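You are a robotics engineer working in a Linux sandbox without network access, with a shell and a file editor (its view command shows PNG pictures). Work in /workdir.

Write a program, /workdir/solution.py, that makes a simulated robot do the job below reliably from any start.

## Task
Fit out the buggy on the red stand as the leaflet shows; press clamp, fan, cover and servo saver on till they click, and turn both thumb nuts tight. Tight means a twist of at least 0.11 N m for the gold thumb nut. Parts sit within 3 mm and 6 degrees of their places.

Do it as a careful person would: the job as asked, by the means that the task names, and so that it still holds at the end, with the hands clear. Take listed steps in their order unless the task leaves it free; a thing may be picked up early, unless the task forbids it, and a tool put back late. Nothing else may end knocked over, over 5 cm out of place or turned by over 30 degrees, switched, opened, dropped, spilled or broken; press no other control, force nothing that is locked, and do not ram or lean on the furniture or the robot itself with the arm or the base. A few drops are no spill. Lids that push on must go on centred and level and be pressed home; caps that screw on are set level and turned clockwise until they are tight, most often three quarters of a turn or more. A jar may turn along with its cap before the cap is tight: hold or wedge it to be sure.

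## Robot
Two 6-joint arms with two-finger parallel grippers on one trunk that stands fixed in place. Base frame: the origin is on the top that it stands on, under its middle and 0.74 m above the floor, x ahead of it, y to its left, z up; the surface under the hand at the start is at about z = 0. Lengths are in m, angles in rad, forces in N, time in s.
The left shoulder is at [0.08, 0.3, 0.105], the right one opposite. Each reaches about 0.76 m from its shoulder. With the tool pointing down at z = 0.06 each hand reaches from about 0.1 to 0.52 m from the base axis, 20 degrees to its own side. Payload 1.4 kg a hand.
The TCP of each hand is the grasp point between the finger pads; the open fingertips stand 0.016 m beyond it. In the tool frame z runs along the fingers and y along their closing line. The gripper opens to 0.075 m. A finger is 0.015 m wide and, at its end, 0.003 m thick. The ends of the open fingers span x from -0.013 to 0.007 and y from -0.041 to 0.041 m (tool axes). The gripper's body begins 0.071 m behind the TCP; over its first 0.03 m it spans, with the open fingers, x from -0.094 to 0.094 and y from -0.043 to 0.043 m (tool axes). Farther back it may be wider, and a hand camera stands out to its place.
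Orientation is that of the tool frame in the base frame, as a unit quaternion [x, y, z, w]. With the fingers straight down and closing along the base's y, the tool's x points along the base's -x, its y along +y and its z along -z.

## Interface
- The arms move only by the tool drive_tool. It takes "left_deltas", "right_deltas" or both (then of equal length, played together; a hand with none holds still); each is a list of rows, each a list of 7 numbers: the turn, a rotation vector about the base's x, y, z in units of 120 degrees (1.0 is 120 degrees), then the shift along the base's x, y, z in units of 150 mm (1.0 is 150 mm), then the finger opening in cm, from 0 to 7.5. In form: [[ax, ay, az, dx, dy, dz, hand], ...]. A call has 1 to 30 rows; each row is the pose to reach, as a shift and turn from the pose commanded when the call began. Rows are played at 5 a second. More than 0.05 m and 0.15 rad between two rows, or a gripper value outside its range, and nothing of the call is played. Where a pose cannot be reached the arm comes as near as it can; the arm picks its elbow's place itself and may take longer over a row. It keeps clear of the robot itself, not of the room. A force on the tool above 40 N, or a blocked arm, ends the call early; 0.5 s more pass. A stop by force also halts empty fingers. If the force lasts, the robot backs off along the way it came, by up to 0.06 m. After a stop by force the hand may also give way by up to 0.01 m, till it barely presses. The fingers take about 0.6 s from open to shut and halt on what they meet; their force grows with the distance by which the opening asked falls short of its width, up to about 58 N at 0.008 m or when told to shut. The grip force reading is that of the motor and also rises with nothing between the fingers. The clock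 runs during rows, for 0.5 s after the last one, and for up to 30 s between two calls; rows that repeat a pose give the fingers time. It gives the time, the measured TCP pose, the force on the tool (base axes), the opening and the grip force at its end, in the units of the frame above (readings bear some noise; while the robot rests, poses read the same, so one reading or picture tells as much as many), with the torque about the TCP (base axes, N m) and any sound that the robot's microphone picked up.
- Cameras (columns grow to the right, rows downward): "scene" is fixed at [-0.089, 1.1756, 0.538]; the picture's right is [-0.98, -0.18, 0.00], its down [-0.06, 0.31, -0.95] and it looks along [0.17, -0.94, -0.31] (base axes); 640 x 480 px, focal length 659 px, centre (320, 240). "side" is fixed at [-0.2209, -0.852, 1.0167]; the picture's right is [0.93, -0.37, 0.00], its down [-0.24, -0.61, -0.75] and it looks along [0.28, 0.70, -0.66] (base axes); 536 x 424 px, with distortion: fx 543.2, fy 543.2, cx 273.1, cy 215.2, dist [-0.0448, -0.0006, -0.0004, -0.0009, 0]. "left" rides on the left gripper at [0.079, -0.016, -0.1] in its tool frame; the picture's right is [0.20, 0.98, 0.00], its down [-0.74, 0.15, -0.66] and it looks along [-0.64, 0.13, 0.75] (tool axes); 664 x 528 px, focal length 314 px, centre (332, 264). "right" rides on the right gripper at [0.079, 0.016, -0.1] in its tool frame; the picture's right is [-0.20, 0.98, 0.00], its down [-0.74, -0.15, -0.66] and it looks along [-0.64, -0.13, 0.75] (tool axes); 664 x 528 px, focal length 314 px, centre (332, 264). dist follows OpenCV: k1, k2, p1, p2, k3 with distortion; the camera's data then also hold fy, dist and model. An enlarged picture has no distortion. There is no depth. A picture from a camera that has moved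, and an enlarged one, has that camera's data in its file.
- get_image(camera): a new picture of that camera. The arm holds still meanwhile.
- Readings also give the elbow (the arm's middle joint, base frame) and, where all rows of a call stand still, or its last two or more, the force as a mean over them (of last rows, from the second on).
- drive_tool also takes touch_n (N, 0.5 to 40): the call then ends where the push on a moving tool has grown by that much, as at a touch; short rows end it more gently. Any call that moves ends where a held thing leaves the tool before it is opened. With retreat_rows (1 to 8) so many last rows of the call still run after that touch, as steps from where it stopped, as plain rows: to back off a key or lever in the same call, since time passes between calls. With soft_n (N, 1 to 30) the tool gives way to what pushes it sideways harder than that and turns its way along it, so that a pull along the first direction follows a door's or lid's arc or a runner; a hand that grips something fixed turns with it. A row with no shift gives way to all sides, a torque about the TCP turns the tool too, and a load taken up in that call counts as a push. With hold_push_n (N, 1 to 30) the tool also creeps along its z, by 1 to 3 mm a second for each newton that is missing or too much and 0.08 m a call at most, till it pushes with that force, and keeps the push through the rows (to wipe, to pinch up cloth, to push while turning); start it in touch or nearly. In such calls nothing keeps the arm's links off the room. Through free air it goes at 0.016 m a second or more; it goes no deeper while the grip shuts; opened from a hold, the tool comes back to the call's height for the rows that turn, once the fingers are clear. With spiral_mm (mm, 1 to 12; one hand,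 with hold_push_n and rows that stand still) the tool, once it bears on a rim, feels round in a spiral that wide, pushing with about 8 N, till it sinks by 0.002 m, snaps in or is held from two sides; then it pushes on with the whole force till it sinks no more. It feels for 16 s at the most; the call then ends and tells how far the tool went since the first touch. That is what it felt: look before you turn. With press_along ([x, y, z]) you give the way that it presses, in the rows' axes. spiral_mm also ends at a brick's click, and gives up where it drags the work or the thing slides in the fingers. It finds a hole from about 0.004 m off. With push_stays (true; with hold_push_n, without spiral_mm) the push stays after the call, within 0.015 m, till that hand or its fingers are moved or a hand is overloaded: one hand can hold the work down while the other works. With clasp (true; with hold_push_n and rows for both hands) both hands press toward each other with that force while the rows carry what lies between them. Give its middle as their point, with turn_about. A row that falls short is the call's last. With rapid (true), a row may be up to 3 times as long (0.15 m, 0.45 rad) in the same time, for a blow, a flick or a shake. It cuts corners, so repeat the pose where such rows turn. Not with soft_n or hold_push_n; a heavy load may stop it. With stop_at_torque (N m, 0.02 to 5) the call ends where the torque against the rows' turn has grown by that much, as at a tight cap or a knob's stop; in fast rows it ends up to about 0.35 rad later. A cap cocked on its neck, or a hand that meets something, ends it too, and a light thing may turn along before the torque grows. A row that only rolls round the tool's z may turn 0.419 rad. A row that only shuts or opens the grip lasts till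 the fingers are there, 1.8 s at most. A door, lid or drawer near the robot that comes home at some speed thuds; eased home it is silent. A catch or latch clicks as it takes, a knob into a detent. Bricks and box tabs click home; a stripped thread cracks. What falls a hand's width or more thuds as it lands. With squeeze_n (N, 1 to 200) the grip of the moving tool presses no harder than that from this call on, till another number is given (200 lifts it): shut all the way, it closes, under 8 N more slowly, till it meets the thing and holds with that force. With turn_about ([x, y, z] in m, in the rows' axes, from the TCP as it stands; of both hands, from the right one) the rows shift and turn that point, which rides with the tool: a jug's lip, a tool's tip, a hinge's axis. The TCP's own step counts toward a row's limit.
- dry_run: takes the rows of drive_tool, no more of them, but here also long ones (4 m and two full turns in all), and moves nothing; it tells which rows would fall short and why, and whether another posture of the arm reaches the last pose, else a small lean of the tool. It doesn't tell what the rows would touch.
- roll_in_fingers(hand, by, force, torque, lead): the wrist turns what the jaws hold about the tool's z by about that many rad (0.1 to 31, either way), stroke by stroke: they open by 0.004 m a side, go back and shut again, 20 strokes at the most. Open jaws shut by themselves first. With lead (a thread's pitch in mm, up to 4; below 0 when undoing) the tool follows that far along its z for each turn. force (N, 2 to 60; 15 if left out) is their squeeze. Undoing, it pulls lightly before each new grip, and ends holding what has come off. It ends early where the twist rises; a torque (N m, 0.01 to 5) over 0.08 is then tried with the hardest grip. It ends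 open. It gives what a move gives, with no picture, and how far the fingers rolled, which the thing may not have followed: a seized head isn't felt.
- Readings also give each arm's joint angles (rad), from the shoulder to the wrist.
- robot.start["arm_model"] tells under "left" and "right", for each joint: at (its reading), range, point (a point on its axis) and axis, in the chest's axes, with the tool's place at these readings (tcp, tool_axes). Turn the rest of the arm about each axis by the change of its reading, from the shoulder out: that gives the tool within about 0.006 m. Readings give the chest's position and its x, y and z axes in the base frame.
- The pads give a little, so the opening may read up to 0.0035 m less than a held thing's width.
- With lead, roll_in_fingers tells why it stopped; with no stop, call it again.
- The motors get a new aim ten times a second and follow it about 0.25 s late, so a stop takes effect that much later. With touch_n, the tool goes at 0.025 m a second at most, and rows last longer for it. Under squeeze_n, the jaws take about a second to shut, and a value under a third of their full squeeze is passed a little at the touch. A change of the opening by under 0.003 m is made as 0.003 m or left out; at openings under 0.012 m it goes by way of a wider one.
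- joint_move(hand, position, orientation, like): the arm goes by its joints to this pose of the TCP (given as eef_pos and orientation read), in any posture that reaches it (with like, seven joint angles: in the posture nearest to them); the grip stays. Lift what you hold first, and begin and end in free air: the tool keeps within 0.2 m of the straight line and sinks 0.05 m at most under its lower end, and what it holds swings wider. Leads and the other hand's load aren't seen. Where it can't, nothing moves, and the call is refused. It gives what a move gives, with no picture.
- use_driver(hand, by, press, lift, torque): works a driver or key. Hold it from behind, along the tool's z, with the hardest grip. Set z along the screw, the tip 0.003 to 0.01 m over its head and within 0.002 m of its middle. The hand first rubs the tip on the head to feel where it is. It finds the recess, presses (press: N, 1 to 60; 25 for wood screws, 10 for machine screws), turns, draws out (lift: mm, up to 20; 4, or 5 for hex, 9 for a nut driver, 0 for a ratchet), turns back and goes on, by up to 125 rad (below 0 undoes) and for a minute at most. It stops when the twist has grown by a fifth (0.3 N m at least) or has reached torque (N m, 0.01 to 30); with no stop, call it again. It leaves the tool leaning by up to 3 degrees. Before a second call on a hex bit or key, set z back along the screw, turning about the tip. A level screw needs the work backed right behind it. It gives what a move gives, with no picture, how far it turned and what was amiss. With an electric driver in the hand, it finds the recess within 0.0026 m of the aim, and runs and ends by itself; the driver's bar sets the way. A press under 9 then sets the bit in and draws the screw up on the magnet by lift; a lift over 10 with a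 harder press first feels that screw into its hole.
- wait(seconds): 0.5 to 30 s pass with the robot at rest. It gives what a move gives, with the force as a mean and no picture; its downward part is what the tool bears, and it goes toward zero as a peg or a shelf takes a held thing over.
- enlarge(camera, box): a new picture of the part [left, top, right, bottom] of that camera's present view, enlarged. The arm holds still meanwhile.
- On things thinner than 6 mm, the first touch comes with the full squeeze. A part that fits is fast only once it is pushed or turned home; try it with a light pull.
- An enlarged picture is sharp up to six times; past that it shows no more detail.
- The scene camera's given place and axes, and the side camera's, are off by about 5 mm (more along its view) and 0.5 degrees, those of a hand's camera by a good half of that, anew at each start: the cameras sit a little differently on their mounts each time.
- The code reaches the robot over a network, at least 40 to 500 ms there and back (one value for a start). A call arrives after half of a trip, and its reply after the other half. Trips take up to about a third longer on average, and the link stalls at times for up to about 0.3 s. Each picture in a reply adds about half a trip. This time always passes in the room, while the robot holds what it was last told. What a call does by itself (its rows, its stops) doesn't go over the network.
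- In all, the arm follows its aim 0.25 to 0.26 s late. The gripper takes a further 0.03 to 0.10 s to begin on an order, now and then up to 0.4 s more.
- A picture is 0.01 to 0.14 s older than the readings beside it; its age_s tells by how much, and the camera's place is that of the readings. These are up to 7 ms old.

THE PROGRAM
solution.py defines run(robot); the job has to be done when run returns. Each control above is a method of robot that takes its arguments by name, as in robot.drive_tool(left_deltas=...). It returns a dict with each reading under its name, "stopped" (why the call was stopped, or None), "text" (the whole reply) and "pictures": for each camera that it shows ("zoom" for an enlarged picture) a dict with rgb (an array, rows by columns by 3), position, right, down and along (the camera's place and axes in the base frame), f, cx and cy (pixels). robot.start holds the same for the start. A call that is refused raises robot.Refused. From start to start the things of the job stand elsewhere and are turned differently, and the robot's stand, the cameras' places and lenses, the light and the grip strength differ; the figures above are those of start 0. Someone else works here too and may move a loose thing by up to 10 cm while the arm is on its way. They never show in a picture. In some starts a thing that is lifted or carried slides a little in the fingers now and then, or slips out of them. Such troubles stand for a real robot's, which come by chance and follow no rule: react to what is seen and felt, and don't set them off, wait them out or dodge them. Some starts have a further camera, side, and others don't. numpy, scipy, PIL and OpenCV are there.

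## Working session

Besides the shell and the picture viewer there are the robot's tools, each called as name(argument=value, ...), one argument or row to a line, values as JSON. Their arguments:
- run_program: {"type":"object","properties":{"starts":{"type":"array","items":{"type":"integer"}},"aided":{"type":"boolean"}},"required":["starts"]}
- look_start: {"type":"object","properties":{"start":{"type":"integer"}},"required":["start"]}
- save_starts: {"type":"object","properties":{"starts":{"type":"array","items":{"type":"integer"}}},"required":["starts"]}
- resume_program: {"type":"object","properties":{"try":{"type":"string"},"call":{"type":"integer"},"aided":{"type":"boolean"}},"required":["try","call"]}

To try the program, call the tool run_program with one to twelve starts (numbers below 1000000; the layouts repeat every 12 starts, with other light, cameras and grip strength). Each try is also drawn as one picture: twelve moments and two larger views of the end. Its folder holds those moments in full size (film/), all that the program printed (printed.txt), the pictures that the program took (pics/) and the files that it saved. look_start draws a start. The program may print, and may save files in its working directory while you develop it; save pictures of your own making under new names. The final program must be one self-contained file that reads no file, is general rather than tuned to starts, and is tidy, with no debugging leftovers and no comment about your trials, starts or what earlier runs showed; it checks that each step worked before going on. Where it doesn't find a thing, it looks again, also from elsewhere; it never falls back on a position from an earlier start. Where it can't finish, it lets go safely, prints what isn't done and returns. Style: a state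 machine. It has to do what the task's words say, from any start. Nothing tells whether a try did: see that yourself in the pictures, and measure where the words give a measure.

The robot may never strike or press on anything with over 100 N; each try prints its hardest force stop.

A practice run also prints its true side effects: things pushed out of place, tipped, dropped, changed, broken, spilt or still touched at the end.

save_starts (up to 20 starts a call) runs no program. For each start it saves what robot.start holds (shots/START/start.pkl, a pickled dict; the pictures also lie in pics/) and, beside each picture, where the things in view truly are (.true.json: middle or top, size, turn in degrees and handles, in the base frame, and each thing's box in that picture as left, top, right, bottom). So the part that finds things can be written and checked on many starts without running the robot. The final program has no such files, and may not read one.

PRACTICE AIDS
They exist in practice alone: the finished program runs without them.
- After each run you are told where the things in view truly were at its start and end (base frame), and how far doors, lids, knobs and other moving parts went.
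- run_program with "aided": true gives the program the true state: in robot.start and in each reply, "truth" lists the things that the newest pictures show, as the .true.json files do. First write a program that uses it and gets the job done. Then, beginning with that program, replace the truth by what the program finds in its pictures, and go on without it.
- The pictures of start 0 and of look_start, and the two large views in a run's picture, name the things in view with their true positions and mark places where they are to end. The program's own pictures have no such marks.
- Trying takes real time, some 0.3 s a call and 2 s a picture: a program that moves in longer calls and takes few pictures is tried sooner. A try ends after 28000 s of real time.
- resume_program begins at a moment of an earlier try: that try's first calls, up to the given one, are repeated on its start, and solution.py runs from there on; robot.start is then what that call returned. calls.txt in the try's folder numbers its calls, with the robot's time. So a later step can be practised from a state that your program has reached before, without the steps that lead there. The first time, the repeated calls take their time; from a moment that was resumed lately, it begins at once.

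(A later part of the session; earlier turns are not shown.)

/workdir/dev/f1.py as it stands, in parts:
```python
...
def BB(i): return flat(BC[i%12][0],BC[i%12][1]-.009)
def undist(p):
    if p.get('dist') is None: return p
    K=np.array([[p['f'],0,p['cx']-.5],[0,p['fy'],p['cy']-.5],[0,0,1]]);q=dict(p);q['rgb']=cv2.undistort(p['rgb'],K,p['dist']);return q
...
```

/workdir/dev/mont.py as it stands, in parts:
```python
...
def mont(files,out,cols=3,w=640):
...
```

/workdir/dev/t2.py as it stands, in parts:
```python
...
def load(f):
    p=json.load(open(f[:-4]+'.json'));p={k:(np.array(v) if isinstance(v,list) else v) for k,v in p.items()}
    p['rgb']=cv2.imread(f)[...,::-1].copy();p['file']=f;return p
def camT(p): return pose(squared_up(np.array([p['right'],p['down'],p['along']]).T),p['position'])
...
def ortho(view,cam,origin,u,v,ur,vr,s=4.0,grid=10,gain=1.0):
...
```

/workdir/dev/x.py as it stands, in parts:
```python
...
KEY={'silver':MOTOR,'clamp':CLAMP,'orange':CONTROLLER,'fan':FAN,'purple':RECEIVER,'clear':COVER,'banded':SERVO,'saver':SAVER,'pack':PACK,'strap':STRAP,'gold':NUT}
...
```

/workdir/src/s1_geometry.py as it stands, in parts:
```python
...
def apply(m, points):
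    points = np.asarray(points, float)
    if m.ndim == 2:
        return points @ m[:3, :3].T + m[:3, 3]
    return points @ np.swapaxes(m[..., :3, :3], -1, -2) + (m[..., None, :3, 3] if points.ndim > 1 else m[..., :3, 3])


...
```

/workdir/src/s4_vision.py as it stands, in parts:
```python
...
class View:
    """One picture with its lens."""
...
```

```bash
cd /workdir; python3 - <<'E'
import sys;sys.path.insert(0,'dev')
from g1 import *
R={}
for i in range(12):
    for f in glob.glob(f'/workdir/shots/{i}/pics/*.true.json'):
        for t in json.load(open(f))['things']:
            if any(k in t['name'] for k in list(KEY)+['wheel']): continue
            c=(apply(inv(BB(i)),np.array(t['centre']))*1000).round().astype(int)
            R.setdefault(t['name'],{}).setdefault((tuple(c.tolist()),str(t.get('size')),t.get('yaw')),set()).add(i)
for k,v in R.items(): print(k,v)
from t2 import camT
from f1 import undist
ims=[]
for i,c in((3,'scene'),(0,'side'),(10,'scene'),(8,'scene')):
    p=undist(load(f'shots/{i}/pics/000_{c}.png'));ims.append(ortho(View(p),inv(BB(i))@camT(p),(0,0,0),(0,-1,0),(1,0,0),(-450,650),(-450,450),.85,50))
mont(ims,'pics/a.png',2,935)
E
```

```text
club address label {((180, -403, 75), '[0.076, 0.114, 0.0]', -90.0): {0, 2, 3, 4, 5, 6, 8, 9, 10, 11}}
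label feeder {((206, -403, 38), '[0.12, 0.118, 0.075]', -90.0): {0, 2, 4, 9, 10, 11}}
boxed shocks {((22, -365, 11), '[0.036, 0.066, 0.022]', -90.0): {0, 2, 3, 4, 6, 8, 9, 10, 11}}
boxed bearings {((72, -443, 12), '[0.04, 0.032, 0.024]', -90.0): {0, 1, 2, 3, 5, 6, 8, 9}}
brown spares carton left top flap {((94, -580, 8), 'None', None): {1, 7}}
brown spares carton front top flap {((98, -610, 2), 'None', None): {1, 7}}
brown spares carton left wall {((12, -580, 8), 'None', None): {1, 7}}
buggy chassis {((0, 9, 76), '[0.318, 0.146, 0.072]', -90.0): {5, 7}}
boxed pinions {((5, -443, 10), '[0.044, 0.04, 0.02]', -90.0): {6}}
```

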